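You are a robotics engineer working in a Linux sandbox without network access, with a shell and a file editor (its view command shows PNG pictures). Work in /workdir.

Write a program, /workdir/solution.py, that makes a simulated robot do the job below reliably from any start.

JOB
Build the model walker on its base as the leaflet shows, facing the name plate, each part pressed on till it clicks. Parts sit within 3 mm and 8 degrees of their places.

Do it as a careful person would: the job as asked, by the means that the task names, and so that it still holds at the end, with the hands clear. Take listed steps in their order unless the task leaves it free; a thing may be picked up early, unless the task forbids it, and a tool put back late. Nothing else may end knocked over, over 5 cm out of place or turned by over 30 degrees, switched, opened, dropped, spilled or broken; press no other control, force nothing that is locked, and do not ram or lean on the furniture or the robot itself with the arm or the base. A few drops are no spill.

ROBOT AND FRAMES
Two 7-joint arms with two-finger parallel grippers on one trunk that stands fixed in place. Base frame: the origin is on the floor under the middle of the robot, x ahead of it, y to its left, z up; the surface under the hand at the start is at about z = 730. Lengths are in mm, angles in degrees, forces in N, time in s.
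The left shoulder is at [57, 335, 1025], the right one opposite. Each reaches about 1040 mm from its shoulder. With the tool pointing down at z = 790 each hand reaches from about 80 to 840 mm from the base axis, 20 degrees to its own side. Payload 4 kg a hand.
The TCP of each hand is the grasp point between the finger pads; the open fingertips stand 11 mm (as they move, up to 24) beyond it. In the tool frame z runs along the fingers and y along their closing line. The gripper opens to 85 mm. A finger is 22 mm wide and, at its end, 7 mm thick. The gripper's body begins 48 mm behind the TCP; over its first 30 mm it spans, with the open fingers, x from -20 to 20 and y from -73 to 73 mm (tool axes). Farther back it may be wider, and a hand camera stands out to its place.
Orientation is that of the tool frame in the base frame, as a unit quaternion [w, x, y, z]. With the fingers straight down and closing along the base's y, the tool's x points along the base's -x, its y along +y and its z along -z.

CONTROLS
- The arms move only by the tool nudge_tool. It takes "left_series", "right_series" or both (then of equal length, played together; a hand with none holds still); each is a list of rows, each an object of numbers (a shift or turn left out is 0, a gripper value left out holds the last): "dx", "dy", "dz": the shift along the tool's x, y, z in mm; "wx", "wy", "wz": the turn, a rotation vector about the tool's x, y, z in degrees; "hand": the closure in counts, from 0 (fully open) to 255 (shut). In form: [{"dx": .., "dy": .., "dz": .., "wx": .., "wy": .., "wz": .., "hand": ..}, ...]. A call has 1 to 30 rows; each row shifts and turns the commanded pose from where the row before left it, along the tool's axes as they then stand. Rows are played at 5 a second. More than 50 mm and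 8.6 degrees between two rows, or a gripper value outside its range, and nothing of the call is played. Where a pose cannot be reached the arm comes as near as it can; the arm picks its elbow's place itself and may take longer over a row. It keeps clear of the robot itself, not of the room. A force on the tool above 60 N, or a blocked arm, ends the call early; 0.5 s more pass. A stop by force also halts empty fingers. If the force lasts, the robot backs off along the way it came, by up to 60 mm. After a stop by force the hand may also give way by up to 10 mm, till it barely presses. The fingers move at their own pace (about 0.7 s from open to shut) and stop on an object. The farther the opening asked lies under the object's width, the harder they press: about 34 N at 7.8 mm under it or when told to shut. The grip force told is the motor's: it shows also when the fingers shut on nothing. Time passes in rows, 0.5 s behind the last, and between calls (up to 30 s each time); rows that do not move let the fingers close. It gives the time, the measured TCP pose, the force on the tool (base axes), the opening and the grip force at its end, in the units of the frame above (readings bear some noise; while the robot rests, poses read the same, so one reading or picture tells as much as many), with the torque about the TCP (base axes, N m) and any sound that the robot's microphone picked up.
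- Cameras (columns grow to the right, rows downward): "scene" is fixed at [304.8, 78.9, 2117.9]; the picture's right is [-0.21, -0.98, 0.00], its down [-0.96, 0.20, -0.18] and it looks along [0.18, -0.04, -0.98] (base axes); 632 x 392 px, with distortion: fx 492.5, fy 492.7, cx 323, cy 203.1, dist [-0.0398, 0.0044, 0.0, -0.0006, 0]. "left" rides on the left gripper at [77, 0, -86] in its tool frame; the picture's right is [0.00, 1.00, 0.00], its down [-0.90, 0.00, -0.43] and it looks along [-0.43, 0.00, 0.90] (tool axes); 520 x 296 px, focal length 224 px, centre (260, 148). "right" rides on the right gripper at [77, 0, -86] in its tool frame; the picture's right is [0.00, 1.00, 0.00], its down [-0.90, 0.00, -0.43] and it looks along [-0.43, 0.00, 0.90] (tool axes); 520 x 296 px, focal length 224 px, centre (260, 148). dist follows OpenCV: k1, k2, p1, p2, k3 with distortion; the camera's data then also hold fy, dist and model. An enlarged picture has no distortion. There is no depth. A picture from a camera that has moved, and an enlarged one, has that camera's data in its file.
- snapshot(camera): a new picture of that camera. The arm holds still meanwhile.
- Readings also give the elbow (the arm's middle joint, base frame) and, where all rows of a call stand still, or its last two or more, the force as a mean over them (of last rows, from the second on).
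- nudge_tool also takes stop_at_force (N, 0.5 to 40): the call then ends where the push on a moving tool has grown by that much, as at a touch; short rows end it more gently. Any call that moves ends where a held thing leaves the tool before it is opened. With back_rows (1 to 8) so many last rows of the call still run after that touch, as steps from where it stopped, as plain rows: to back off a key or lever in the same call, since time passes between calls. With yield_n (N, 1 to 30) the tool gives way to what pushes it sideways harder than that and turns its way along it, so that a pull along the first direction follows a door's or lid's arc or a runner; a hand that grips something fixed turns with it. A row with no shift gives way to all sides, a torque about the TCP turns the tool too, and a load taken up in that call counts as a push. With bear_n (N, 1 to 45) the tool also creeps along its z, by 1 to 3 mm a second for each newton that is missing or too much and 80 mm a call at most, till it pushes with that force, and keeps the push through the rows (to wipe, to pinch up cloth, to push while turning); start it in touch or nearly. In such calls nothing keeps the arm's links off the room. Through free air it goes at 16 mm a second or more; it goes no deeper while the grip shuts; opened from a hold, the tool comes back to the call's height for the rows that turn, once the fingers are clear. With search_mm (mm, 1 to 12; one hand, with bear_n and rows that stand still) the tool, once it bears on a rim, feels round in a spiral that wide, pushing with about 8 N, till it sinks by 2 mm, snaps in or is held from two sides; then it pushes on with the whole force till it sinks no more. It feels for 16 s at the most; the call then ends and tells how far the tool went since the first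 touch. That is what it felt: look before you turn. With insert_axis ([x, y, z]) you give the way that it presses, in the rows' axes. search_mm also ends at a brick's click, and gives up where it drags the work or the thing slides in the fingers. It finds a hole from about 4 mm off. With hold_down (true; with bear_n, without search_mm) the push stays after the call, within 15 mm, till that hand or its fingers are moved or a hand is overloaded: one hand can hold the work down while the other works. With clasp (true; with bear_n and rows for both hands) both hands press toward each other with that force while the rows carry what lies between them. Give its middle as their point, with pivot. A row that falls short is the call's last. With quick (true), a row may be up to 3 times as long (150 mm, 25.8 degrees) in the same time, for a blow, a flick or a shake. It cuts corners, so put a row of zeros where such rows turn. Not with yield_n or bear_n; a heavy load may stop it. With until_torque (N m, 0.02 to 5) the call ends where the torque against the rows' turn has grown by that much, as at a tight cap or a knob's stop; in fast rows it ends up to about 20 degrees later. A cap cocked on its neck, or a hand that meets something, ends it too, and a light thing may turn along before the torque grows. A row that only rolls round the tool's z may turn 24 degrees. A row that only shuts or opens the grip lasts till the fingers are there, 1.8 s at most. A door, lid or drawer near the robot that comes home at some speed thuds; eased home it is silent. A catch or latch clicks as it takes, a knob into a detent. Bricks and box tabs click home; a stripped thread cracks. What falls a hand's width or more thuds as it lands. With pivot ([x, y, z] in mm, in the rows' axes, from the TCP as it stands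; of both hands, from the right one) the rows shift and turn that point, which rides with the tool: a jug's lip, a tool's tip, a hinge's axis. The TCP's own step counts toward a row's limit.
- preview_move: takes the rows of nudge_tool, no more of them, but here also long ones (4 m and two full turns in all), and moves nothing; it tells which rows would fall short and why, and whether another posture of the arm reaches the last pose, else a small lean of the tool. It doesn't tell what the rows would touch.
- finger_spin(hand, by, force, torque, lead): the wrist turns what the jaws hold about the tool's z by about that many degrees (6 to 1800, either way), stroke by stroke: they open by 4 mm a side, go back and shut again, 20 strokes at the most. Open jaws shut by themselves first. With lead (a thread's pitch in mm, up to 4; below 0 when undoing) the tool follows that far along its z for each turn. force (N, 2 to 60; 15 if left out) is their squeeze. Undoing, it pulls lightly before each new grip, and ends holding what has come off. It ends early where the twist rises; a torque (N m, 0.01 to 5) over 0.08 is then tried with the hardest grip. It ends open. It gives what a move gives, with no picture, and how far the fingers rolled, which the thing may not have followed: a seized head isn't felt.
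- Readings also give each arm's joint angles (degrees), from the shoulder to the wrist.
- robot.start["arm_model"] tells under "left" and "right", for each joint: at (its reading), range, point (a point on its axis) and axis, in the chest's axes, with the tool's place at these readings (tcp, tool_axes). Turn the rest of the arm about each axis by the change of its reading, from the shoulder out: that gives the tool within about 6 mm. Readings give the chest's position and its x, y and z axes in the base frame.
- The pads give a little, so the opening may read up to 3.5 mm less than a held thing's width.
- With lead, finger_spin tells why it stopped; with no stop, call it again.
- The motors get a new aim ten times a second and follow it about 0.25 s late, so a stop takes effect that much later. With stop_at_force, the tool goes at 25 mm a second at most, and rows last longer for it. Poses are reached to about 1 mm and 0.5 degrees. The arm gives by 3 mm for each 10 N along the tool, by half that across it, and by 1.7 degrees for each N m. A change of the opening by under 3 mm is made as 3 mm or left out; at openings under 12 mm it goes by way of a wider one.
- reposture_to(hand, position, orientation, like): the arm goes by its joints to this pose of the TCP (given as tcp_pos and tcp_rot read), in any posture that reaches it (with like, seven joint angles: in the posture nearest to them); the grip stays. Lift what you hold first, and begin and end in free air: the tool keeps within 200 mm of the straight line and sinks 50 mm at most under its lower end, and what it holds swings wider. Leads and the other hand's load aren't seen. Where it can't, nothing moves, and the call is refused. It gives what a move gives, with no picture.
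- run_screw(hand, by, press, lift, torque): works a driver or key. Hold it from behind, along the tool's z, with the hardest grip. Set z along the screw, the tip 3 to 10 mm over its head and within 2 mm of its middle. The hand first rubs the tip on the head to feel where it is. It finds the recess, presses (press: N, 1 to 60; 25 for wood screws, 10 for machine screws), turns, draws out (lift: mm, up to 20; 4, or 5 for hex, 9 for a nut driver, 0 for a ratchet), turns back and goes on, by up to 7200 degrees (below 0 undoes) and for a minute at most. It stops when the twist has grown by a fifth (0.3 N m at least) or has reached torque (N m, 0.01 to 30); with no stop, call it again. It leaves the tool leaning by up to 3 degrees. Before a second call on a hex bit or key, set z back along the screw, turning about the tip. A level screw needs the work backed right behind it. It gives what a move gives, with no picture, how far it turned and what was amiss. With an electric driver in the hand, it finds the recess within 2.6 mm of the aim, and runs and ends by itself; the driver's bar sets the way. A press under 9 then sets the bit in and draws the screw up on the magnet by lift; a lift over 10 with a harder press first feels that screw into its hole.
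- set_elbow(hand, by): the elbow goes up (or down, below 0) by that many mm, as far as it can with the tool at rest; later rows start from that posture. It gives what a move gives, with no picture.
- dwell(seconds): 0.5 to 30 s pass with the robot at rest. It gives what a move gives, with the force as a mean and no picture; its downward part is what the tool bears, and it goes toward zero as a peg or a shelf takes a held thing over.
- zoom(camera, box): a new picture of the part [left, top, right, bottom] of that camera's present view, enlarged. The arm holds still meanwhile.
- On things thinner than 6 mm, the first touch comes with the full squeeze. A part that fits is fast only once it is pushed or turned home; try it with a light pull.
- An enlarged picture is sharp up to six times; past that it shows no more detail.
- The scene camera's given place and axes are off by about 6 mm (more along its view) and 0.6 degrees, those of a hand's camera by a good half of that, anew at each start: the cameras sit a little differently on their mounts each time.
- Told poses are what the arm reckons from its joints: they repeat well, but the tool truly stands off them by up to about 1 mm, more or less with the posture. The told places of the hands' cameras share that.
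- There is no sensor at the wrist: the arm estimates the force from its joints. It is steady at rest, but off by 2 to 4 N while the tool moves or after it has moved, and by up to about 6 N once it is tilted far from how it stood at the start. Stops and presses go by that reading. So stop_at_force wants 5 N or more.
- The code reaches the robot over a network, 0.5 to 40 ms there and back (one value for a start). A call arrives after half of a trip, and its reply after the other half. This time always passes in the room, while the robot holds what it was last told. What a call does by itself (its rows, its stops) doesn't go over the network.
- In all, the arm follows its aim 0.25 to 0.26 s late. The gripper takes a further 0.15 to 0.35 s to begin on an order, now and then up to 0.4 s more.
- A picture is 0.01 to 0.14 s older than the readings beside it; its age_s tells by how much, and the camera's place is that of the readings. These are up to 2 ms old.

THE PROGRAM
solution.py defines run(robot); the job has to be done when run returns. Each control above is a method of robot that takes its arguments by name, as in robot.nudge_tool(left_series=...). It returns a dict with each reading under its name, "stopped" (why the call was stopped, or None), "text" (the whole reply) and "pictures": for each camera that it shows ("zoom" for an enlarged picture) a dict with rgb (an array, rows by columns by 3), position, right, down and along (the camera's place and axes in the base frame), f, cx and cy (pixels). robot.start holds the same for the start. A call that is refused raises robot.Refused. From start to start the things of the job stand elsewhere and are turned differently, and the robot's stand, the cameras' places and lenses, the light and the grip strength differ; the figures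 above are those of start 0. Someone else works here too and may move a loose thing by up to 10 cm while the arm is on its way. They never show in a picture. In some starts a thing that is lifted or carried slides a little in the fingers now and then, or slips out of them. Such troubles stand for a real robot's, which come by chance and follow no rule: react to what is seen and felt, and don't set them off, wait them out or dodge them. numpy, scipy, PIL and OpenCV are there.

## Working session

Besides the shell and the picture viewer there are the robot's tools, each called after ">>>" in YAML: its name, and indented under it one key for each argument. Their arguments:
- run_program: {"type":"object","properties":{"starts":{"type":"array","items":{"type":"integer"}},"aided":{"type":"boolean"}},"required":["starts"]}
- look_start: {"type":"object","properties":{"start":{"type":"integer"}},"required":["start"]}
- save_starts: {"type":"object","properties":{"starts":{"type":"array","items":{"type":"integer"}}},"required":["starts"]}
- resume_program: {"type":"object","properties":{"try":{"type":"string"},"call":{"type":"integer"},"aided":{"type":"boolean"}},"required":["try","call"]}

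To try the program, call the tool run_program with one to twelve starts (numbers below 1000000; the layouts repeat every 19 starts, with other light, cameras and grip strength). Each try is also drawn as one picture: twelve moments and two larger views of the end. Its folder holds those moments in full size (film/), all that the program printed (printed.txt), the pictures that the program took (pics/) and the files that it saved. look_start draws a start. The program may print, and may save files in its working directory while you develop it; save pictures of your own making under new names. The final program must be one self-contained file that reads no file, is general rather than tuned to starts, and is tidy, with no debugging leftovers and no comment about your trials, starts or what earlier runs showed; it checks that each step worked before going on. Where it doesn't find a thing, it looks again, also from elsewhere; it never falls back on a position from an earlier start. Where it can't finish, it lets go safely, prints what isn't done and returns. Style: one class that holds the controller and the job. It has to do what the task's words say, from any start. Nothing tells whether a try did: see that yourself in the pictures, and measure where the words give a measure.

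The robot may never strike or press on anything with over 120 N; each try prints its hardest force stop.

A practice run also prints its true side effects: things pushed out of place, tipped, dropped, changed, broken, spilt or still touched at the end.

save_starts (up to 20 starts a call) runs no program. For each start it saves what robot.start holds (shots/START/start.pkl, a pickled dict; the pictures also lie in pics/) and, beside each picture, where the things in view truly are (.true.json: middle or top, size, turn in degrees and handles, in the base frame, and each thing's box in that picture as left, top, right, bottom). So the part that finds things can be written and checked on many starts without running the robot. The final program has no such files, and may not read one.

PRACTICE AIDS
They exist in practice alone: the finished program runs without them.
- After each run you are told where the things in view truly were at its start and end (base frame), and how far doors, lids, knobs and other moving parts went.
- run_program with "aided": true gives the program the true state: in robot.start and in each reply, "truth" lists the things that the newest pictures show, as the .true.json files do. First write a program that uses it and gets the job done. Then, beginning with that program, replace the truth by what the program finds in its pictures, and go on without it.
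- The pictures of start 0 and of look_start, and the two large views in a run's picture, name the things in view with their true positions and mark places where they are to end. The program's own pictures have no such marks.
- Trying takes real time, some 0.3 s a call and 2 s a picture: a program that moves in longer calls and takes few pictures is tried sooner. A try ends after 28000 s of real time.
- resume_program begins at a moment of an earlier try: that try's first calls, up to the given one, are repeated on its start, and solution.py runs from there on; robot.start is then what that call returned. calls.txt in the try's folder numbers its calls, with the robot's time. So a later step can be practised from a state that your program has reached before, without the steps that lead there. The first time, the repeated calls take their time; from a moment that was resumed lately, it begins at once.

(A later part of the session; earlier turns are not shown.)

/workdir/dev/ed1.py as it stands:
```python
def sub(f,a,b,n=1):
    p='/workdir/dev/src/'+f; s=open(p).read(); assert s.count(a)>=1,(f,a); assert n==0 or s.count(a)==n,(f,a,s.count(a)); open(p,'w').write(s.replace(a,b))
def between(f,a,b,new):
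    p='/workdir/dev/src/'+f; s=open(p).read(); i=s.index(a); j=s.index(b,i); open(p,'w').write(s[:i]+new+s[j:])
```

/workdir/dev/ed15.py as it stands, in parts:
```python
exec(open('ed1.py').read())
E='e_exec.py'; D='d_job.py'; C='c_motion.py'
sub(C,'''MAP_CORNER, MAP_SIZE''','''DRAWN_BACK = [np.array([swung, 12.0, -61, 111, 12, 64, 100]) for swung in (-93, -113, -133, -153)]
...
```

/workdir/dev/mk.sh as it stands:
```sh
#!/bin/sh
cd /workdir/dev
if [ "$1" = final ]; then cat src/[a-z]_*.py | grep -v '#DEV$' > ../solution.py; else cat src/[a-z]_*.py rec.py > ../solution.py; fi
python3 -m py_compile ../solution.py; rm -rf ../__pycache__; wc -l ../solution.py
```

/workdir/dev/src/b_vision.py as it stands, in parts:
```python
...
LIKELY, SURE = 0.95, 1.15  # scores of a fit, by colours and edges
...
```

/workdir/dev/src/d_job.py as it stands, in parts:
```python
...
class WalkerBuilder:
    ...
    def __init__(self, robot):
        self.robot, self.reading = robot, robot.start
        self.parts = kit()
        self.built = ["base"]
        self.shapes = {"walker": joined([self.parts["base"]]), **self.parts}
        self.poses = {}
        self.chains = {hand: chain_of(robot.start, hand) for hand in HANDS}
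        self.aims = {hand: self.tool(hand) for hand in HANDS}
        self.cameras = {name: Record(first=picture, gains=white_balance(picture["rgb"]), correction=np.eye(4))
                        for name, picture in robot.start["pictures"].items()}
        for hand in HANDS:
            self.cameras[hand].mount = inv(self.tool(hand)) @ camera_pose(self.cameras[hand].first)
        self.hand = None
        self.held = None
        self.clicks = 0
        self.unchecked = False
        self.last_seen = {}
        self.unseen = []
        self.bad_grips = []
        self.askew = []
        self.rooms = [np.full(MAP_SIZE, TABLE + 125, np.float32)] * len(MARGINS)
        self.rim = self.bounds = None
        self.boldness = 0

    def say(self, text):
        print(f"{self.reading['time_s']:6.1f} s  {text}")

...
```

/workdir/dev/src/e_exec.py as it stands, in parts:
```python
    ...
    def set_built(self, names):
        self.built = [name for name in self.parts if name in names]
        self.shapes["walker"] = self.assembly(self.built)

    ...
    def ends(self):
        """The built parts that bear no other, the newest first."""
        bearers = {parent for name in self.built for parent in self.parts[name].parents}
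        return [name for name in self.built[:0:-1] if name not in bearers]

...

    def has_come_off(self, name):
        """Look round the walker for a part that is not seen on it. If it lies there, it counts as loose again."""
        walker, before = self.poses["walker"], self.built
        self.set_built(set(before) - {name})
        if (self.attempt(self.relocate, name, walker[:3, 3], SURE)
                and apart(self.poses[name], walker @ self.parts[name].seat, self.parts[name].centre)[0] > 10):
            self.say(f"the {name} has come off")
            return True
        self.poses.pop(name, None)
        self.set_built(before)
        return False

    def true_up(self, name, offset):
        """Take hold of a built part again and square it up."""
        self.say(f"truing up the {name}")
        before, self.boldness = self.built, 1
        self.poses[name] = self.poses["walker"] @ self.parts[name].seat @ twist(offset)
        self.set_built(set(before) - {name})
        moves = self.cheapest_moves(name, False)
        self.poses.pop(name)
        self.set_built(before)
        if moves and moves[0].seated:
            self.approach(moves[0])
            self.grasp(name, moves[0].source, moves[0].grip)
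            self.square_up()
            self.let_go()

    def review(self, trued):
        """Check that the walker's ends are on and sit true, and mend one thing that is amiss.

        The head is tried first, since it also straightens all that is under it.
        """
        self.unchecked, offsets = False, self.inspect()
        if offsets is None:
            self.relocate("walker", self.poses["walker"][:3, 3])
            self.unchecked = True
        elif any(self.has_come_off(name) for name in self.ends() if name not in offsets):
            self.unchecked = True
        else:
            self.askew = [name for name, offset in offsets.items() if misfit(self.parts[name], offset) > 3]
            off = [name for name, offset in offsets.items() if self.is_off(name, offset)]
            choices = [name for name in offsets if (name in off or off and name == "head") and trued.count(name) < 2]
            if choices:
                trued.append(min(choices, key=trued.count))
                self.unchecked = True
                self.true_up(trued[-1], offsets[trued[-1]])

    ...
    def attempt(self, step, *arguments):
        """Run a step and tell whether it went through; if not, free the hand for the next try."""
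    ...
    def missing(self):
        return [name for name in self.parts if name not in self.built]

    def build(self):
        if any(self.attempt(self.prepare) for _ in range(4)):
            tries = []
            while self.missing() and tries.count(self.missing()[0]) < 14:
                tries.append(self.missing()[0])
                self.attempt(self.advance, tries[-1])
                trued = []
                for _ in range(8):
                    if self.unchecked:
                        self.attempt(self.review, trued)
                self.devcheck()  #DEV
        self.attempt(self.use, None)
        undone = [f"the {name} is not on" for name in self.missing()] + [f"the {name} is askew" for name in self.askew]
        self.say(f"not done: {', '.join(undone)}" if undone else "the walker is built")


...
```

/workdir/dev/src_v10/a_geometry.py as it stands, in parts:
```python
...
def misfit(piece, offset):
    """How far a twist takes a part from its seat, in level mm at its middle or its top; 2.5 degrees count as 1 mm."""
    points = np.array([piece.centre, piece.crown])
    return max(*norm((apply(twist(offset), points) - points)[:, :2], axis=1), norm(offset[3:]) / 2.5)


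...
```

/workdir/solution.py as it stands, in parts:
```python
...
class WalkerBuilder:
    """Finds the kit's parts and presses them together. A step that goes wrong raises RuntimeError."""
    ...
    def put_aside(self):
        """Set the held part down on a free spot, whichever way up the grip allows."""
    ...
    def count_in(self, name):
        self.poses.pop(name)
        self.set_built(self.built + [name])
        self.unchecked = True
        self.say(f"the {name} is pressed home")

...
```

View /workdir/runs/038_start2017/film.png

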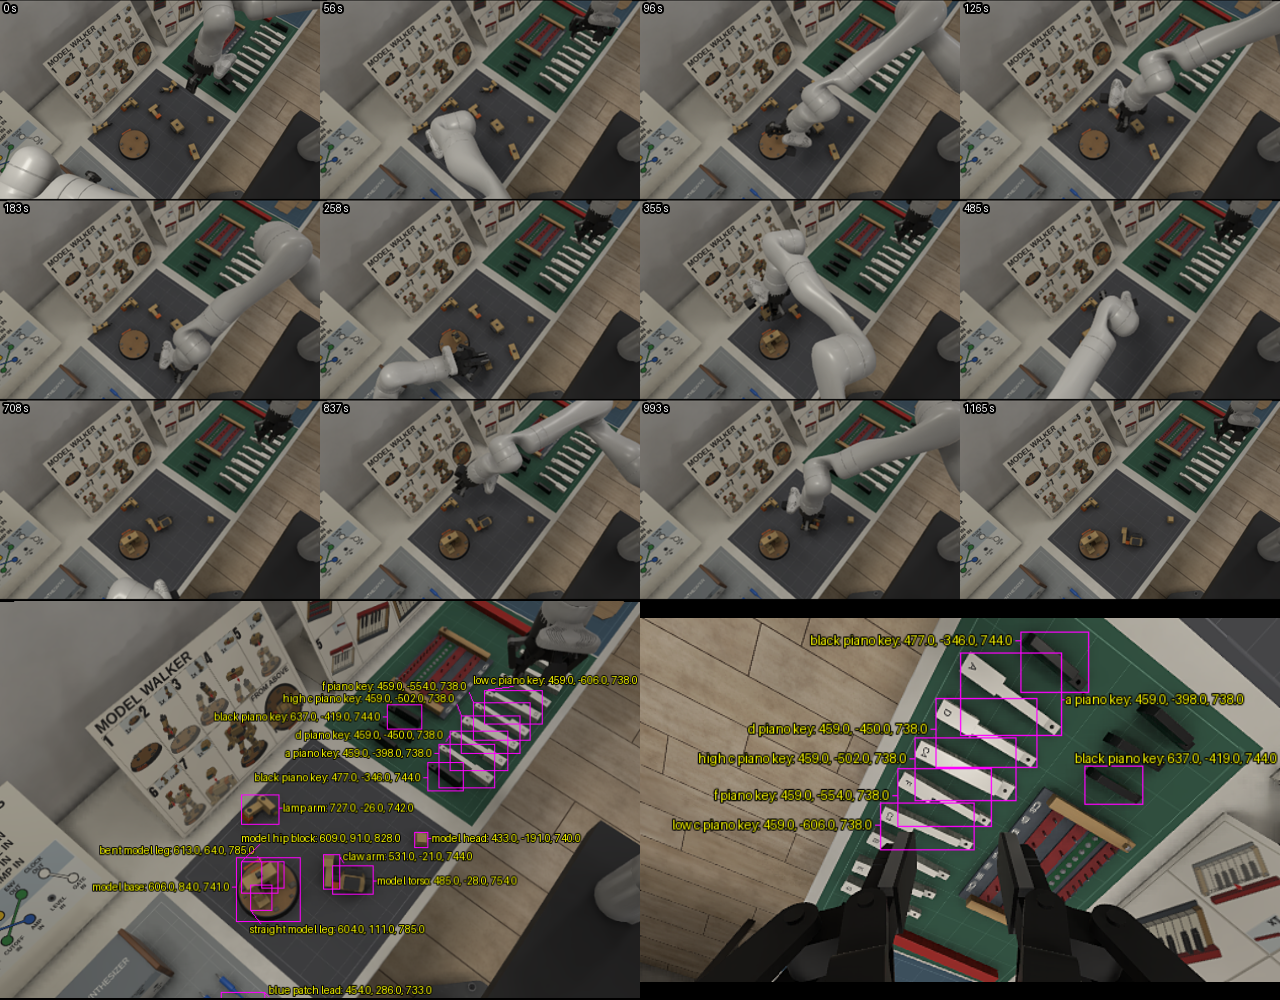

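```bash
cd /workdir; awk '$1>=85 && $1<=175' runs/038_start2009/say.txt | cut -c1-160 | head -40; echo ...;  awk '$1>=755 && $1<=812' runs/038_start2009/say.txt | cut -c1-160; echo ...; awk '$1>=85 && $1<=200' runs/038_start2017/say.txt | cut -c1-160 | head -24; grep -l "looking for" runs/03[4-7]*/say.txt runs/029*/say.txt | xargs grep -c "come off"
```

```text
  91.1 s  left camera is off by [ 1.1  5.8 -3.8 -0.2 -0.1  0.3], edges agree 0.73
  91.1 s  scene error [ 8.4 -4.4] found ['hip', 'claw arm', 'torso', 'straight leg', 'bent leg', 'walker']
  91.1 s  leaflet namespace(span=array([-113.07425494,  228.92574506]), x=np.float64(848.1984603560162), slope=np.float64(-0.12999999999999995))
  91.1 s  looking for the head
 101.0 s    from the hand: 0.00
 105.6 s    from the hand: 0.00
 110.2 s    from the hand: 0.00
 114.8 s    from the hand: 0.00
 121.7 s    from the scene: 0.00
 131.0 s    from the hand: 1.17
 131.0 s    the head is at [468. 242. 746.] up [0.   0.91 0.41]
 131.0 s  leaflet namespace(span=array([-113.07425494,  228.92574506]), x=np.float64(848.1984603560162), slope=np.float64(-0.12999999999999995))
 131.0 s  looking for the lamp arm
 140.6 s    from the hand: 0.00
 145.2 s    from the hand: 0.00
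 149.8 s    from the hand: 0.00
 154.3 s    from the hand: 0.00
 161.0 s    from the scene: 0.00
 170.6 s    from the hand: 1.32
 170.6 s    the lamp arm is at [471. 259. 743.] up [0.96 0.   0.29]
 170.6 s  leaflet namespace(span=array([-113.07425494,  228.92574506]), x=np.float64(848.1984603560162), slope=np.float64(-0.12999999999999995))
 170.6 s  bent leg: left 3>3 w42, left 33>60 w18, left 15>15 w17
...
 755.5 s    from the hand: 0.62
 755.5 s  trouble: the claw arm is nowhere to be seen
 762.8 s  lamp arm: left 13>60 w22, right 30>30 w22
 772.7 s    sight 1.44 moved [1.9 0.9]
 773.9 s    sight 1.45 moved [1.4 0.3]
 779.0 s    gap 22.0 of 22, force 44.0 off [ 0.1  0.6  1.2  0.2 -0.2 -0.6]
 783.7 s    held 1.25 1.34 fast changed [-0.5  0.  -0.2  0.   0.  -0. ]
 790.6 s  lamp arm: right 30>30 w22
 806.5 s    sight 0.02 moved [25.8 16.4]
 806.5 s  looking for the lamp arm
 811.8 s    from the hand: 1.35
 811.8 s    the lamp arm is at [621.  -8. 754.] up [ 0. -0.  1.]
 811.8 s  lamp arm: right 30>30 w22
...
  94.5 s  right camera is off by [ 2.4 -0.2  2.2  0.  -0.3  0. ], edges agree 0.71
  94.5 s  scene error [-3.1  5. ] found ['claw arm', 'torso', 'hip', 'bent leg', 'straight leg', 'walker']
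  94.5 s  leaflet namespace(span=array([-271.62997605,   82.37002395]), x=np.float64(696.0893730766086), slope=np.float64(-0.2))
  94.5 s  looking for the head
  99.3 s    from the hand: 1.04
 112.2 s    from the hand: 1.11
 120.0 s    from the hand: 1.05
 127.7 s    from the hand: 1.06
 137.2 s    from the scene: 0.00
 142.3 s    from the hand: 1.26
 142.3 s    the head is at [ 434. -191.  740.] up [ 0.01 -0.01  1.  ]
 142.3 s  leaflet namespace(span=array([-271.62997605,   82.37002395]), x=np.float64(696.0893730766086), slope=np.float64(-0.2))
 142.3 s  looking for the lamp arm
 149.6 s    from the hand: 1.25
 149.6 s    the lamp arm is at [736. -34. 743.] up [ 0.95 -0.01  0.31]
 149.6 s  leaflet namespace(span=array([-271.62997605,   82.37002395]), x=np.float64(801.8893730766085), slope=np.float64(1.6653345369377348e-16))
 149.6 s  bent leg: right 3>3 w18, left 48>45 w18
 168.7 s    sight 1.42 moved [0.9 4.3]
 170.1 s    sight 1.43 moved [0.5 0.1]
 174.1 s    gap 18.5 of 18, force 34.0 off [ 0.6  0.3 -0.1  0.1  0.   0.2]
 178.3 s    held 1.35 1.41 LOOSE changed [ 0.4 -0.7  0.2 -0.1  0.1  1.2]
 184.5 s  bent leg: left 48>45 w18
runs/034_start1013/say.txt:0
runs/034_start1014/say.txt:0
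runs/034_start1015/say.txt:0
runs/034_start1016/say.txt:0
runs/034_start1021/say.txt:0
runs/034_start1040/say.txt:0
runs/034_start1059/say.txt:0
runs/037_start1013/say.txt:0
runs/029_start1000/say.txt:0
runs/029_start1002/say.txt:0
runs/029_start1003/say.txt:0
runs/029_start1005/say.txt:0
```

```bash
cd /workdir/dev; cat src/b_vision.py
```

```text
# ---------------------------------------------------------------- seeing

OPPONENT = np.array([[0.117, 0.117, 0.117], [0.7, 0, -0.7], [0.4, -0.8, 0.4]])
TINTS = np.zeros((len(RGB), 4), np.float32)
TINTS[[TAN, YELLOW], 0], TINTS[SOIL, 1], TINTS[ORANGE, 2], TINTS[TEAL, 3] = 1, 1, 1.4, 1.8
SOIL_HUE = 0.495
LIKELY, SURE = 0.95, 1.15  # scores of a fit, by colours and edges
PLAIN = 0.5  # the share of its edges that show a part to be there
STANDING = np.array([20, 20, 0.01, 0.01, 0.01, 20])
UNTURNED = np.array([20, 20, 0.01, 0.01, 0.01, 0.01])
ON_TABLE = np.array([20, 20, 0.7, 0.7, 0.7, 20])
HELD_FAST = np.array([3, 3, 0.02, 0.05, 0.05, 0.1])
PIVOTED = np.array([4, 1, 0.02, 1.2, 10, 1.2])
IN_FINGERS = np.array([4, 0.8, 4, 1.2, 10, 1.2])
IN_JOINT = np.array([4, 4, 0.3, 3, 3, 3])
ANYHOW = np.array([10, 10, 4, 12, 12, 20])


def white_balance(rgb):
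    """Gains that make the picture's dull mid-tones grey."""
    pixels = cv2.blur(rgb.astype(np.float32), (3, 3)).reshape(-1, 3)
    gains = np.ones(3)
    for spread in (0.14, 0.07, 0.04):
        share = pixels * gains / ((pixels * gains).sum(1, keepdims=True) + 1)
        dull = (np.ptp(share, axis=1) < spread) & (pixels.mean(1) > 35) & (pixels.max(1) < 240)
        if dull.sum() > 500:
            grey = np.median(pixels[dull] / pixels[dull].mean(1, keepdims=True), 0)
            gains = 1 / grey
    return gains


def camera_pose(picture):
    u, _, v = np.linalg.svd(np.array([picture["right"], picture["down"], picture["along"]]).T)
    return frame(picture["position"], u @ v)


def hue_of(rgb):
    """From about 0.36 for the parts' tan to 0.68 for their orange."""
    return (rgb[..., 0] - rgb[..., 1]) / np.maximum(rgb[..., 0] - rgb[..., 2], 1)


def lens_of(picture):
    return {"f": picture["f"], "middle": np.array([picture["cx"], picture["cy"]]) - 0.5,
            "size": np.array(picture["rgb"].shape[1::-1])}


def develop(picture, camera, rim=None):
    """A view: the camera's pose and lens, opponent colours for edges, and each pixel's share in the kit's tints."""
    rgb = (cv2.GaussianBlur(picture["rgb"].astype(np.float32), (0, 0), 0.8) * camera.gains).astype(np.float32)
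    red, green, blue = np.moveaxis(rgb / (rgb.sum(2, keepdims=True) + 25), 2, 0)
    warm = np.clip((red - blue - 0.055) / 0.06, 0, 1)
    redder, orange = [np.clip((hue_of(rgb) - start) / 0.06, 0, 1) for start in (0.42, 0.55)]
    teal = np.clip((blue - red - 0.03) / 0.07, 0, 1) * (blue > 0.9 * green)
    tints = np.dstack([warm * (1 - redder), warm * (redder - orange), warm * orange, teal]) * TINTS.max(0)
    return Record(**lens_of(picture), pose=camera_pose(picture) @ camera.correction, rgb=rgb, tints=tints,
                  shades=(rgb @ OPPONENT.T).astype(np.float32), hiding=[], rim=rim)


def project(view, points):
    local = apply(inv(view.pose), points)
    return local[..., :2] / np.maximum(local[..., 2:], 1) * view.f + view.middle


def rays_through(view, pixels):
    flat = (pixels - view.middle) / view.f
    return unit(np.concatenate([flat, np.ones(flat.shape[:-1] + (1,))], -1)) @ view.pose[:3, :3].T


def over_table(view, points):
    """Whether the lines of sight through the points end on the table, not on the floor, whose wood is tan too."""
    eye = view.pose[:3, 3]
    ends = eye + (points - eye) * (TABLE - eye[2]) / np.minimum((points - eye)[..., 2:], -1e-6)
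    return (ends - view.rim[:3, 3]) @ view.rim[:3, 0] > 4


def sample(image, pixels):
    return cv2.remap(image, pixels.astype(np.float32), None, cv2.INTER_LINEAR)


def in_picture(view, pixels, border=0):
    return ((pixels >= border) & (pixels <= view.size - 1 - border)).all(-1)


def cast(things, eye, rays, inset=0.0):
    """For each ray the depth, the colour and the number of the first of the things (shape, pose) that it meets."""
    depth, colour, owner = np.full(len(rays), np.inf), np.zeros(len(rays), int), np.full(len(rays), -1)
    for number, (shape, pose) in enumerate(things):
        origin, ways = apply(inv(pose), eye), rays @ pose[:3, :3]
        for body in shape.bodies:
            to = body.middle - origin
            near = np.nonzero(to @ to - (ways @ to) ** 2 < body.radius ** 2)[0]
            slope = ways[near] @ body.normals.T + 1e-12
            at = (body.offsets - inset - body.normals @ origin) / slope
            enter, leave = np.where(slope < 0, at, -np.inf).max(1), np.where(slope > 0, at, np.inf).min(1)
            hit = (enter < leave) & (enter > 0) & (enter < depth[near])
            depth[near[hit]], colour[near[hit]], owner[near[hit]] = enter[hit], body.colour, number
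    return depth, colour, owner


def visible_edges(view, shape, pose, others):
    """The shape's edge samples that the view shows, in the shape's frame, with the colour step due across each."""
    eye = view.pose[:3, 3]
    core, along, one, two, bevel = np.split(shape.edges, [3, 6, 9, 12], 1)
    sight = core - apply(inv(pose), eye)
    front_one, front_two = dot(sight, one) < 0, dot(sight, two) < 0
    across = unit(np.cross(sight, along))
    across *= np.sign(dot(across, one + two))[:, None]
    rim = front_one ^ front_two
    points = core + bevel * np.where(rim[:, None], across, unit(one + two))
    keep = rim | (front_one & front_two & (dot(one, two) < 0.9))
    keep &= in_picture(view, project(view, apply(pose, points)), 5) & (abs(dot(unit(sight), along)) < 0.97)
    points, across, along = points[keep], across[keep], along[keep]
    things = [(shape, pose), *others, *view.hiding]
    sight = apply(pose, points) - eye
    keep = cast(things, eye, unit(sight), 0.3)[0] > norm(sight, axis=1) - 0.5
    points, across, along = points[keep], across[keep], along[keep]
    inner, outer = [cast(things, eye, unit(apply(pose, points + side * across) - eye))[1] for side in (-0.8, 0.8)]
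    keep = (inner != FINGER) & (outer != FINGER)
    step = (RGB[outer] - RGB[inner])[keep] @ OPPONENT.T
    coloured = norm(step[:, 1:], axis=1) > 20
    return Record(points=points[keep], across=across[keep], along=along[keep], step=unit(step), coloured=coloured,
                  worth=np.where(coloured, 1, np.where(inner == outer, 0.3, 0.5)[keep]))


def match_edges(view, edges, pose, reach):
    """For each edge sample: its place, its cross direction, how far across it the picture's edge lies, and a weight."""
    points, across, along = apply(pose, edges.points), edges.across @ pose[:3, :3].T, edges.along @ pose[:3, :3].T
    pixel = apply(inv(view.pose), points)[:, 2].mean() / view.f
    half = int(max(2, reach / pixel))
    ticks = np.arange(-half - 2, half + 3) * pixel
    probes = points[:, None] + across[:, None] * ticks[:, None]
    profile = np.mean([sample(view.shades, project(view, probes + side * along[:, None]))
                       for side in (-0.6, 0, 0.6)], 0)
    slope = (profile[:, 2:] - profile[:, :-2]) / 2
    answer = np.where(edges.coloured[:, None], dot(slope, edges.step[:, None]), 2 * abs(slope[..., 0]))
    before, here, after = answer[:, :-2], answer[:, 1:-1], answer[:, 2:]
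    peaks = np.where((here >= after) & (here > before), here, 0) * np.exp(-(ticks[2:-2] / (half * pixel)) ** 2)
    best = np.arange(len(points)), peaks.argmax(1)
    bend = np.minimum(before[best] - 2 * here[best] + after[best], -1e-6)
    offset = ticks[2:-2][best[1]] + pixel * np.clip((before[best] - after[best]) / (2 * bend), -0.5, 0.5)
    strength = np.clip((here[best] - 0.7) / np.where(edges.coloured, 3.5, 2.5), 0, 1) * (peaks[best] > 0)
    return points, across, offset, edges.worth * strength


def lever(axes, points, across):
    """How far a small twist about the given axes moves the points along their cross directions."""
    across = across @ axes[:3, :3]
    return np.c_[across, np.radians(np.cross(apply(inv(axes), points), across))]


def fit(views, shape, pose, spread, axes=np.eye(4), others=(), reaches=(4, 2, 1), mount=None):
    """Refine a pose by the edges in the views; return it with the share of edges that then agree.

    spread is how far the given pose may be off, along and about the given axes. With mount, how far
    the camera's place on the hand may be off, that place is refined too and written into the views.
    """
    axes = frame(apply(pose, shape.centre), axes[:3, :3])
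    first, cameras, total, agree = pose, [view.pose for view in views], np.zeros(12), 0.0
    prior = 1 / np.r_[spread, np.full(6, 1e-4) if mount is None else mount] ** 2
    for reach in reaches:
        seen = [visible_edges(view, shape, pose, others) for view in views]
        if min(len(edges.points) for edges in seen) < 12:
            return pose, 0.0
        for _ in range(3):
            matrix, vector, shares = np.diag(prior), -prior * total, []
            for view, edges in zip(views, seen):
                points, across, offset, weight = match_edges(view, edges, pose, reach)
                shares.append((weight * np.exp(-(offset / 0.6) ** 2)).sum() / edges.worth.sum())
                weight = weight / (1 + (offset / (0.3 * reach)) ** 2) / (0.4 * reach) ** 2
                rows = np.c_[lever(axes, points, across), -lever(view.pose, points, across)]
                matrix, vector = matrix + rows.T @ (rows * weight[:, None]), vector + rows.T @ (weight * offset)
            total = total + np.linalg.solve(matrix, vector)
            pose, agree = axes @ twist(total[:6]) @ inv(axes) @ first, min(shares)
            if mount is not None:
                for view, camera in zip(views, cameras):
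                    view.pose = camera @ twist(total[6:])
    return pose, agree


def best_of(fits):
    return max(fits, key=lambda result: result.score, default=Record(score=0.0))


def overlap(view, shape, pose, others=()):
    """How well the colours in and closely round the shape agree with the view, from 0 to 1."""
    outline = project(view, apply(pose, shape.corners))
    low, high = outline.min(0), outline.max(0)
    rim = 0.06 * (high - low).max()
    pixels = np.stack(np.meshgrid(*np.linspace(low - rim, high + rim, 72).T), -1)
    rays = rays_through(view, pixels).reshape(-1, 3)
    _, colour, owner = cast([(shape, pose), *others, *view.hiding], view.pose[:3, 3], rays)
    own = (owner == 0).reshape(72, 72)
    near = cv2.dilate(own.astype(np.uint8), np.ones((7, 7))).ravel() > 0
    counted = near & (colour != FINGER) & (colour != HOLLOW) & in_picture(view, pixels).ravel()
    counted &= np.where(owner < 0, over_table(view, view.pose[:3, 3] + rays), (owner == 0) | ~TINTS[colour].any(1))
    due, seen = TINTS[colour[counted]], sample(view.tints, pixels).reshape(-1, 4)[counted]
    return 2 * (due * seen).sum() / ((due ** 2).sum() + (seen ** 2).sum() + 30)


def without(view, things):
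    """The view with the tints of known things blanked, but for the base's soil."""
    mask = np.zeros(view.size[::-1], np.uint8)
    for shape, pose in things:
        for body in shape.bodies:
            if body.colour != SOIL and TINTS[body.colour].any():
                grown = body.middle + (body.corners - body.middle) * (1 + 2.5 / body.radius)
                outline = np.clip(project(view, apply(pose, grown)), -3000, 3000).astype(np.int32)
                cv2.fillConvexPoly(mask, cv2.convexHull(outline), 1)
    return Record(**{**vars(view), "tints": view.tints * (mask == 0)[..., None]})


def level_grid(low, count, level, cell):
    xs, ys = np.meshgrid(low[0] + cell * np.arange(count[0]), low[1] + cell * np.arange(count[1]))
    return np.dstack([xs, ys, np.full_like(xs, level)])


def from_above(views, grid):
    """The views' tints on a level grid."""
    total, count = 0, 1e-6
    for view in views:
        pixels = project(view, grid)
        shown = in_picture(view, pixels)[..., None]
        tints = sample(view.tints, pixels)
        tints[..., :2] *= over_table(view, grid)[..., None]
        total, count = total + tints * shown, count + shown
    return (total / count).astype(np.float32)


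def blobs(views, low, high, tints, cell=2.0):
    """Middle and area of each patch of the given tints between two corners of the table."""
    grid = level_grid(low, (np.subtract(high, low) / cell).astype(int), TABLE + 15, cell)
    mask = (from_above(views, grid) @ tints > 0.5).astype(np.uint8)
    _, _, stats, middles = cv2.connectedComponentsWithStats(cv2.morphologyEx(mask, cv2.MORPH_CLOSE, np.ones((5, 5))))
    return [(low + cell * middle, area * cell ** 2)
            for middle, area in zip(middles[1:], stats[1:, cv2.CC_STAT_AREA]) if area * cell ** 2 > 200]


def table_rim(view):
    """A frame on the table's front edge, where its white top gives way to the floor; its x points onto the table."""
    rims = np.array([shift(x, 0, TABLE) @ turn("z", angle / 2) for x in range(280, 500, 2) for angle in range(-10, 11)])
    pixels = [project(view, apply(rims, level_grid((x, -300), (1, 61), 0, 10)[:, 0])) for x in (-3.5, 3.5)]
    outer, inner = [sample(view.rgb, at)[..., 2] for at in pixels]
    step = np.clip((inner - outer) / (inner + 10), -0.5, 0.5) * in_picture(view, pixels[0], 2)
    return rims[step.mean(1).argmax()]


def leaflet_foot(views, things):
    """Where the leaflet stands behind the things, by the lower edge of its pictures: y span, x midway, and slope."""
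    points = np.vstack([apply(pose, shape.corners)[:, :2] for shape, pose in things])
    grid = level_grid((points.min(0) + points.max(0)) / 2 + (120, -230), (130, 230), TABLE, 2.0)
    printed = from_above(views, grid) @ (1, 1, 1, 0) > 0.3
    for shape, pose in things:
        outline = project(views[0], apply(pose, shape.corners)).astype(np.float32)
        middle, radius = cv2.minEnclosingCircle(outline)
        printed &= norm(project(views[0], grid) - middle, axis=2) > 1.25 * radius
    xs, ys = grid[cv2.morphologyEx(printed.astype(np.uint8), cv2.MORPH_OPEN, np.ones((3, 3))) > 0][:, :2].T
    if len(xs) < 500:
        return None
    span = np.array([ys.min(), ys.max()])
    x, slope = max((np.percentile(xs - slope * (ys - span.mean()), 0.3), slope) for slope in np.arange(-0.2, 0.2, 0.01))
    return Record(span=span, x=x - 20, slope=slope)


def search(views, shape, rests, spot, radius, floor=TABLE, cell=1.5):
    """Poses of a shape near a spot whose outline suits views from one place: (score, pose), the best first."""
    eye, level, found = views[0].pose[:3, 3], floor + apply(rests[0], shape.centre)[2], []
    pad = int(radius / cell)
    for rest in rests:
        order = np.argsort(apply(rest, shape.skin)[:, 2])
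        poses = np.array([shift(*spot, floor) @ turn("z", yaw) @ rest for yaw in range(0, 360, 10)])
        sight = apply(poses, shape.skin[order]) - eye
        if sight[..., 2].max() > -15:
            continue
        flat = eye[:2] + sight[..., :2] * (level - eye[2]) / sight[..., 2:]
        low = flat.min((0, 1)) - 6 * cell
        cells = np.rint((flat - low) / cell).astype(int)
        count = cells.max((0, 1)) + 7
        image = from_above(views, level_grid(low - pad * cell, count + 2 * pad, level, cell))
        energy, scores = (image ** 2) @ TINTS[shape.colours].any(0).astype(np.float32), []
        for pose, (columns, rows) in zip(poses, np.swapaxes(cells, 1, 2)):
            colours = np.zeros(count[::-1], np.uint8)
            colours[rows, columns] = shape.colours[order]
            colours = np.where(colours, colours, cv2.morphologyEx(colours, cv2.MORPH_CLOSE, np.ones((3, 3))))
            due = cv2.GaussianBlur(TINTS[colours], (0, 0), 0.6)
            near = cv2.dilate((colours > 0).astype(np.float32), np.ones((11, 11)))
            score = 2 * cv2.matchTemplate(image, due, cv2.TM_CCORR) / (
                (due ** 2).sum() + cv2.matchTemplate(energy, near, cv2.TM_CCORR))
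            _, best, _, place = cv2.minMaxLoc(score)
            scores.append((best, shift(*(np.array(place) - pad) * cell) @ pose))
        found += [scores[i - 1] for i in range(len(scores)) if scores[i - 2][0] <= scores[i - 1][0] >= scores[i][0]]
    return sorted(found, key=lambda item: -item[0])
```

```bash
cd /workdir/dev; cp -r src src_v11; cat > ed16.py <<'E'
exec(open('ed1.py').read())
between('e_exec.py','    def has_come_off(self, name):','    def true_up(self','''    def has_come_off(self, name):
        """Look round the walker for a part that is not seen on it. If it lies there, it counts as loose again."""
        if self.attempt(self.relocate, name, self.poses["walker"][:3, 3], SURE):
            self.set_built(set(self.built) - {name})
            self.say(f"the {name} has come off")
        return name not in self.built

''')
sub('e_exec.py','''            self.askew = [name for name, offset in offsets.items() if misfit(self.parts[name], offset) > 3]
''','''            self.doubtful = [name for name in self.ends()
                             if name not in offsets or misfit(self.parts[name], offsets[name]) > 3]
''')
sub('e_exec.py','''        undone = [f"the {name} is not on" for name in self.missing()] + [f"the {name} is askew" for name in self.askew]
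''','''        undone = [f"the {name} is not on" for name in self.missing()]
        undone += [f"the {name} is not seen to sit true" for name in self.doubtful]
''')
sub('d_job.py','self.askew = []','self.doubtful = []')
E
cat ed1.py | head -20; python3 ed16.py; grep -n -A12 "def has_come_off" src/e_exec.py; grep -n "askew" src/*.py; OMP_NUM_THREADS=1 python3 calls.py 038:2009 783 807 | cut -c1-150
```

```text
def sub(f,a,b,n=1):
    p='/workdir/dev/src/'+f; s=open(p).read(); assert s.count(a)>=1,(f,a); assert n==0 or s.count(a)==n,(f,a,s.count(a)); open(p,'w').write(s.replace(a,b))
def between(f,a,b,new):
    p='/workdir/dev/src/'+f; s=open(p).read(); i=s.index(a); j=s.index(b,i); open(p,'w').write(s[:i]+new+s[j:])
424:    def has_come_off(self, name):
425-        """Look round the walker for a part that is not seen on it. If it lies there, it counts as loose again."""
426-        if self.attempt(self.relocate, name, self.poses["walker"][:3, 3], SURE):
427-            self.set_built(set(self.built) - {name})
428-            self.say(f"the {name} has come off")
429-        return name not in self.built
430-
431-    def true_up(self, name, offset):
432-        """Take hold of a built part again and square it up."""
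433-        self.say(f"truing up the {name}")
434-        before, self.boldness = self.built, 1
435-        self.poses[name] = self.poses["walker"] @ self.parts[name].seat @ twist(offset)
436-        self.set_built(set(before) - {name})
562 783.7 nudge l 20  [539.8, 6.2, 808.7] [-2.0, 1.4, -2.3] [-0.35, 0.07, 0.47] 22.0  
563 zoom {'camera': 'left', 'box': [134, 60, 444, 237]}
565 785.3 nudge l 2 {'stop_at_force': 9} [539.6, 6.3, 794.8] [-2.7, 1.4, -1.7] [-0.23, -0.21, 0.54] 22.0  
566 786.4 nudge l 3  [539.8, 6.1, 792.9] [-2.5, 1.7, 2.2] [-0.27, -0.04, 0.54] 22.0  
567 787.1 nudge l 1  [539.4, 6.0, 792.9] [0.0, 1.5, 3.0] [-0.22, -0.01, 0.37] 22.0  
568 787.8 nudge l 1  [538.4, 6.1, 793.1] [1.7, 2.5, 5.2] [-0.11, -0.02, 0.25] 22.0  
569 789.3 nudge l 1  [538.3, 6.1, 793.1] [-0.4, 1.8, -1.2] [-0.23, 0.07, 0.28] 34.4  
570 790.6 nudge l 3  [553.7, 37.0, 809.8] [-1.9, 1.3, -1.6] [-0.24, -0.27, 0.49] 34.4  
572 797.9 nudge l 9  [464.5, 90.0, 995.5] [-1.7, 1.1, -2.6] [-0.32, -0.15, 0.31] 34.4  
573 801.3 repos l 0  [430.0, 471.2, 991.6] [-1.6, 1.3, -0.1] [-0.11, -0.17, 0.03] 34.4  
575 805.2 nudge r 17  [517.8, -29.4, 839.1] [0.1, 0.6, 0.7] [-0.11, -0.2, -0.12] 34.4  
576 806.5 nudge r 1  [517.7, -29.4, 839.1] [-0.1, 0.8, 1.0] [-0.14, -0.16, -0.15] 38.3  
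577 zoom {'camera': 'right', 'box': [186, 109, 351, 204]}
```

```bash
cd /workdir/dev; ./mk.sh; cat >> ../solution.py <<'E'

_insp=WalkerBuilder.inspect; _mount=WalkerBuilder.mount
def _i(self):
    o=_insp(self)
    if o and 'claw arm' in o and not getattr(self,'_once',0):
        self._once=1; o.pop('claw arm')
    return o
_done=set()
def _m(self,name):
    if name in ('straight leg','lamp arm') and name not in _done:
        _done.add(name); self.put_aside(); self.count_in(name); return
    _mount(self,name)
WalkerBuilder.inspect=_i; WalkerBuilder.mount=_m
E
```

```text
1928 ../solution.py
```

>>> run_program:
  starts: [2017,2005]

```text
start 2017: the program ran to its end; ended at 826 s after 594 calls; force stops 0; side effects: none; picture: runs/039_start2017/film.png
truly, at the start (base frame, mm): model base middle [606.0, 84.0, 741.0], turned 73.0 degrees; bent model leg middle [653.0, -193.0, 740.0], turned 75.0 degrees; straight model leg middle [749.0, 110.0, 740.0], turned -125.0 degrees; model hip block middle [406.0, -38.0, 742.0], turned 148.0 degrees; model torso middle [518.0, -73.0, 755.0], turned -15.0 degrees; claw arm middle [623.0, -82.0, 745.0], turned 168.0 degrees; lamp arm middle [727.0, -26.0, 742.0], turned -95.0 degrees; model head middle [433.0, -191.0, 740.0], turned 35.0 degrees; blue plug middle [546.0, 307.0, 736.0], turned -90.0 degrees; yellow plug middle [546.0, 357.0, 736.0], turned -90.0 degrees; blue plug middle [546.0, 265.0, 736.0], turned -90.0 degrees; yellow plug middle [546.0, 399.0, 736.0], turned -90.0 degrees; black piano key middle [477.0, -346.0, 744.0], turned -93.0 degrees; blue patch lead middle [454.0, 286.0, 733.0]; yellow patch lead middle [454.0, 378.0, 733.0]; white plug middle [546.0, 449.0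, 736.0], turned -90.0 degrees
truly, at the end (base frame, mm): model base middle [606.0, 83.0, 741.0], turned 72.0 degrees; bent model leg middle [612.0, 60.0, 784.0], turned 72.0 degrees; straight model leg middle [602.0, 107.0, 784.0], turned 73.0 degrees; model hip block middle [607.0, 83.0, 827.0], turned 72.0 degrees; model torso middle [603.0, 84.0, 856.0], turned 73.0 degrees; claw arm middle [607.0, 39.0, 843.0], turned 73.0 degrees; lamp arm middle [629.0, 120.0, 843.0], turned 73.0 degrees; model head middle [606.0, 83.0, 883.0], turned 72.0 degrees; d piano key middle [459.0, -450.0, 738.0], turned -89.0 degrees; high c piano key middle [459.0, -502.0, 738.0], turned -87.0 degrees; a piano key middle [459.0, -398.0, 738.0], turned -92.0 degrees; f piano key middle [459.0, -554.0, 738.0], turned -92.0 degrees; black piano key middle [477.0, -346.0, 744.0], turned -93.0 degrees; low c piano key middle [459.0, -606.0, 738.0], turned -87.0 degrees; blue patch lead middle [454.0, 286.0, 733.0]; black piano key middle [637.0, -419.0, 744.0], turned -88.0 degrees
 244.7 s  looking for the straight leg
 460.6 s  looking for the claw arm
 598.6 s  trouble: the claw arm is nowhere to be seen
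 686.9 s  looking for the lamp arm
 825.6 s  the walker is built

start 2005: the program ran to its end; ended at 862 s after 616 calls; force stops 0; side effects: none; picture: runs/039_start2005/film.png
truly, at the start (base frame, mm): model base middle [673.0, 186.0, 741.0], turned -124.0 degrees; bent model leg middle [547.0, -165.0, 740.0], turned -99.0 degrees; straight model leg middle [736.0, 37.0, 740.0], turned -121.0 degrees; model hip block middle [730.0, -76.0, 742.0], turned -179.0 degrees; model torso middle [671.0, -149.0, 755.0], turned -90.0 degrees; claw arm middle [542.0, -32.0, 745.0], turned 116.0 degrees; lamp arm middle [495.0, 108.0, 742.0], turned 85.0 degrees; model head middle [437.0, 209.0, 740.0], turned 132.0 degrees; black piano key middle [527.0, -296.0, 744.0], turned -93.0 degrees; black piano key middle [687.0, -281.0, 744.0], turned -93.0 degrees; a piano key middle [509.0, -348.0, 738.0], turned -92.0 degrees; black piano key middle [677.0, -323.0, 744.0], turned -86.0 degrees; blue patch lead middle [504.0, 336.0, 733.0]; blue plug middle [596.0, 315.0, 736.0], turned -90.0 degrees; blue plug middle [596.0, 357.0, 736.0], turned -90.0 degrees; d piano key middle [509.0, -400.0, 738.0], turned -89.0 degrees
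truly, at the end (base frame, mm): model base middle [675.0, 183.0, 741.0], turned -125.0 degrees; bent model leg middle [677.0, 207.0, 784.0], turned -125.0 degrees; straight model leg middle [671.0, 160.0, 784.0], turned -124.0 degrees; model hip block middle [673.0, 183.0, 827.0], turned -125.0 degrees; model torso middle [677.0, 181.0, 856.0], turned -124.0 degrees; claw arm middle [686.0, 225.0, 843.0], turned -122.0 degrees; lamp arm middle [641.0, 155.0, 843.0], turned -126.0 degrees; model head middle [674.0, 183.0, 883.0], turned -125.0 degrees; f piano key middle [509.0, -504.0, 738.0], turned -92.0 degrees; high c piano key middle [509.0, -452.0, 738.0], turned -87.0 degrees; d piano key middle [509.0, -400.0, 738.0], turned -89.0 degrees; yellow patch lead middle [504.0, 428.0, 733.0]; white patch lead middle [505.0, 521.0, 733.0]; low c piano key middle [509.0, -556.0, 738.0], turned -87.0 degrees; a piano key middle [509.0, -348.0, 738.0], turned -92.0 degrees; blue patch lead middle [504.0, 336.0, 733.0]
 254.1 s  looking for the straight leg
 480.0 s  looking for the claw arm
 613.7 s  trouble: the claw arm is nowhere to be seen
 676.4 s  looking for the lamp arm
 861.6 s  the walker is built
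```

```bash
cd /workdir/dev; ./mk.sh
```

```text
1928 ../solution.py
```

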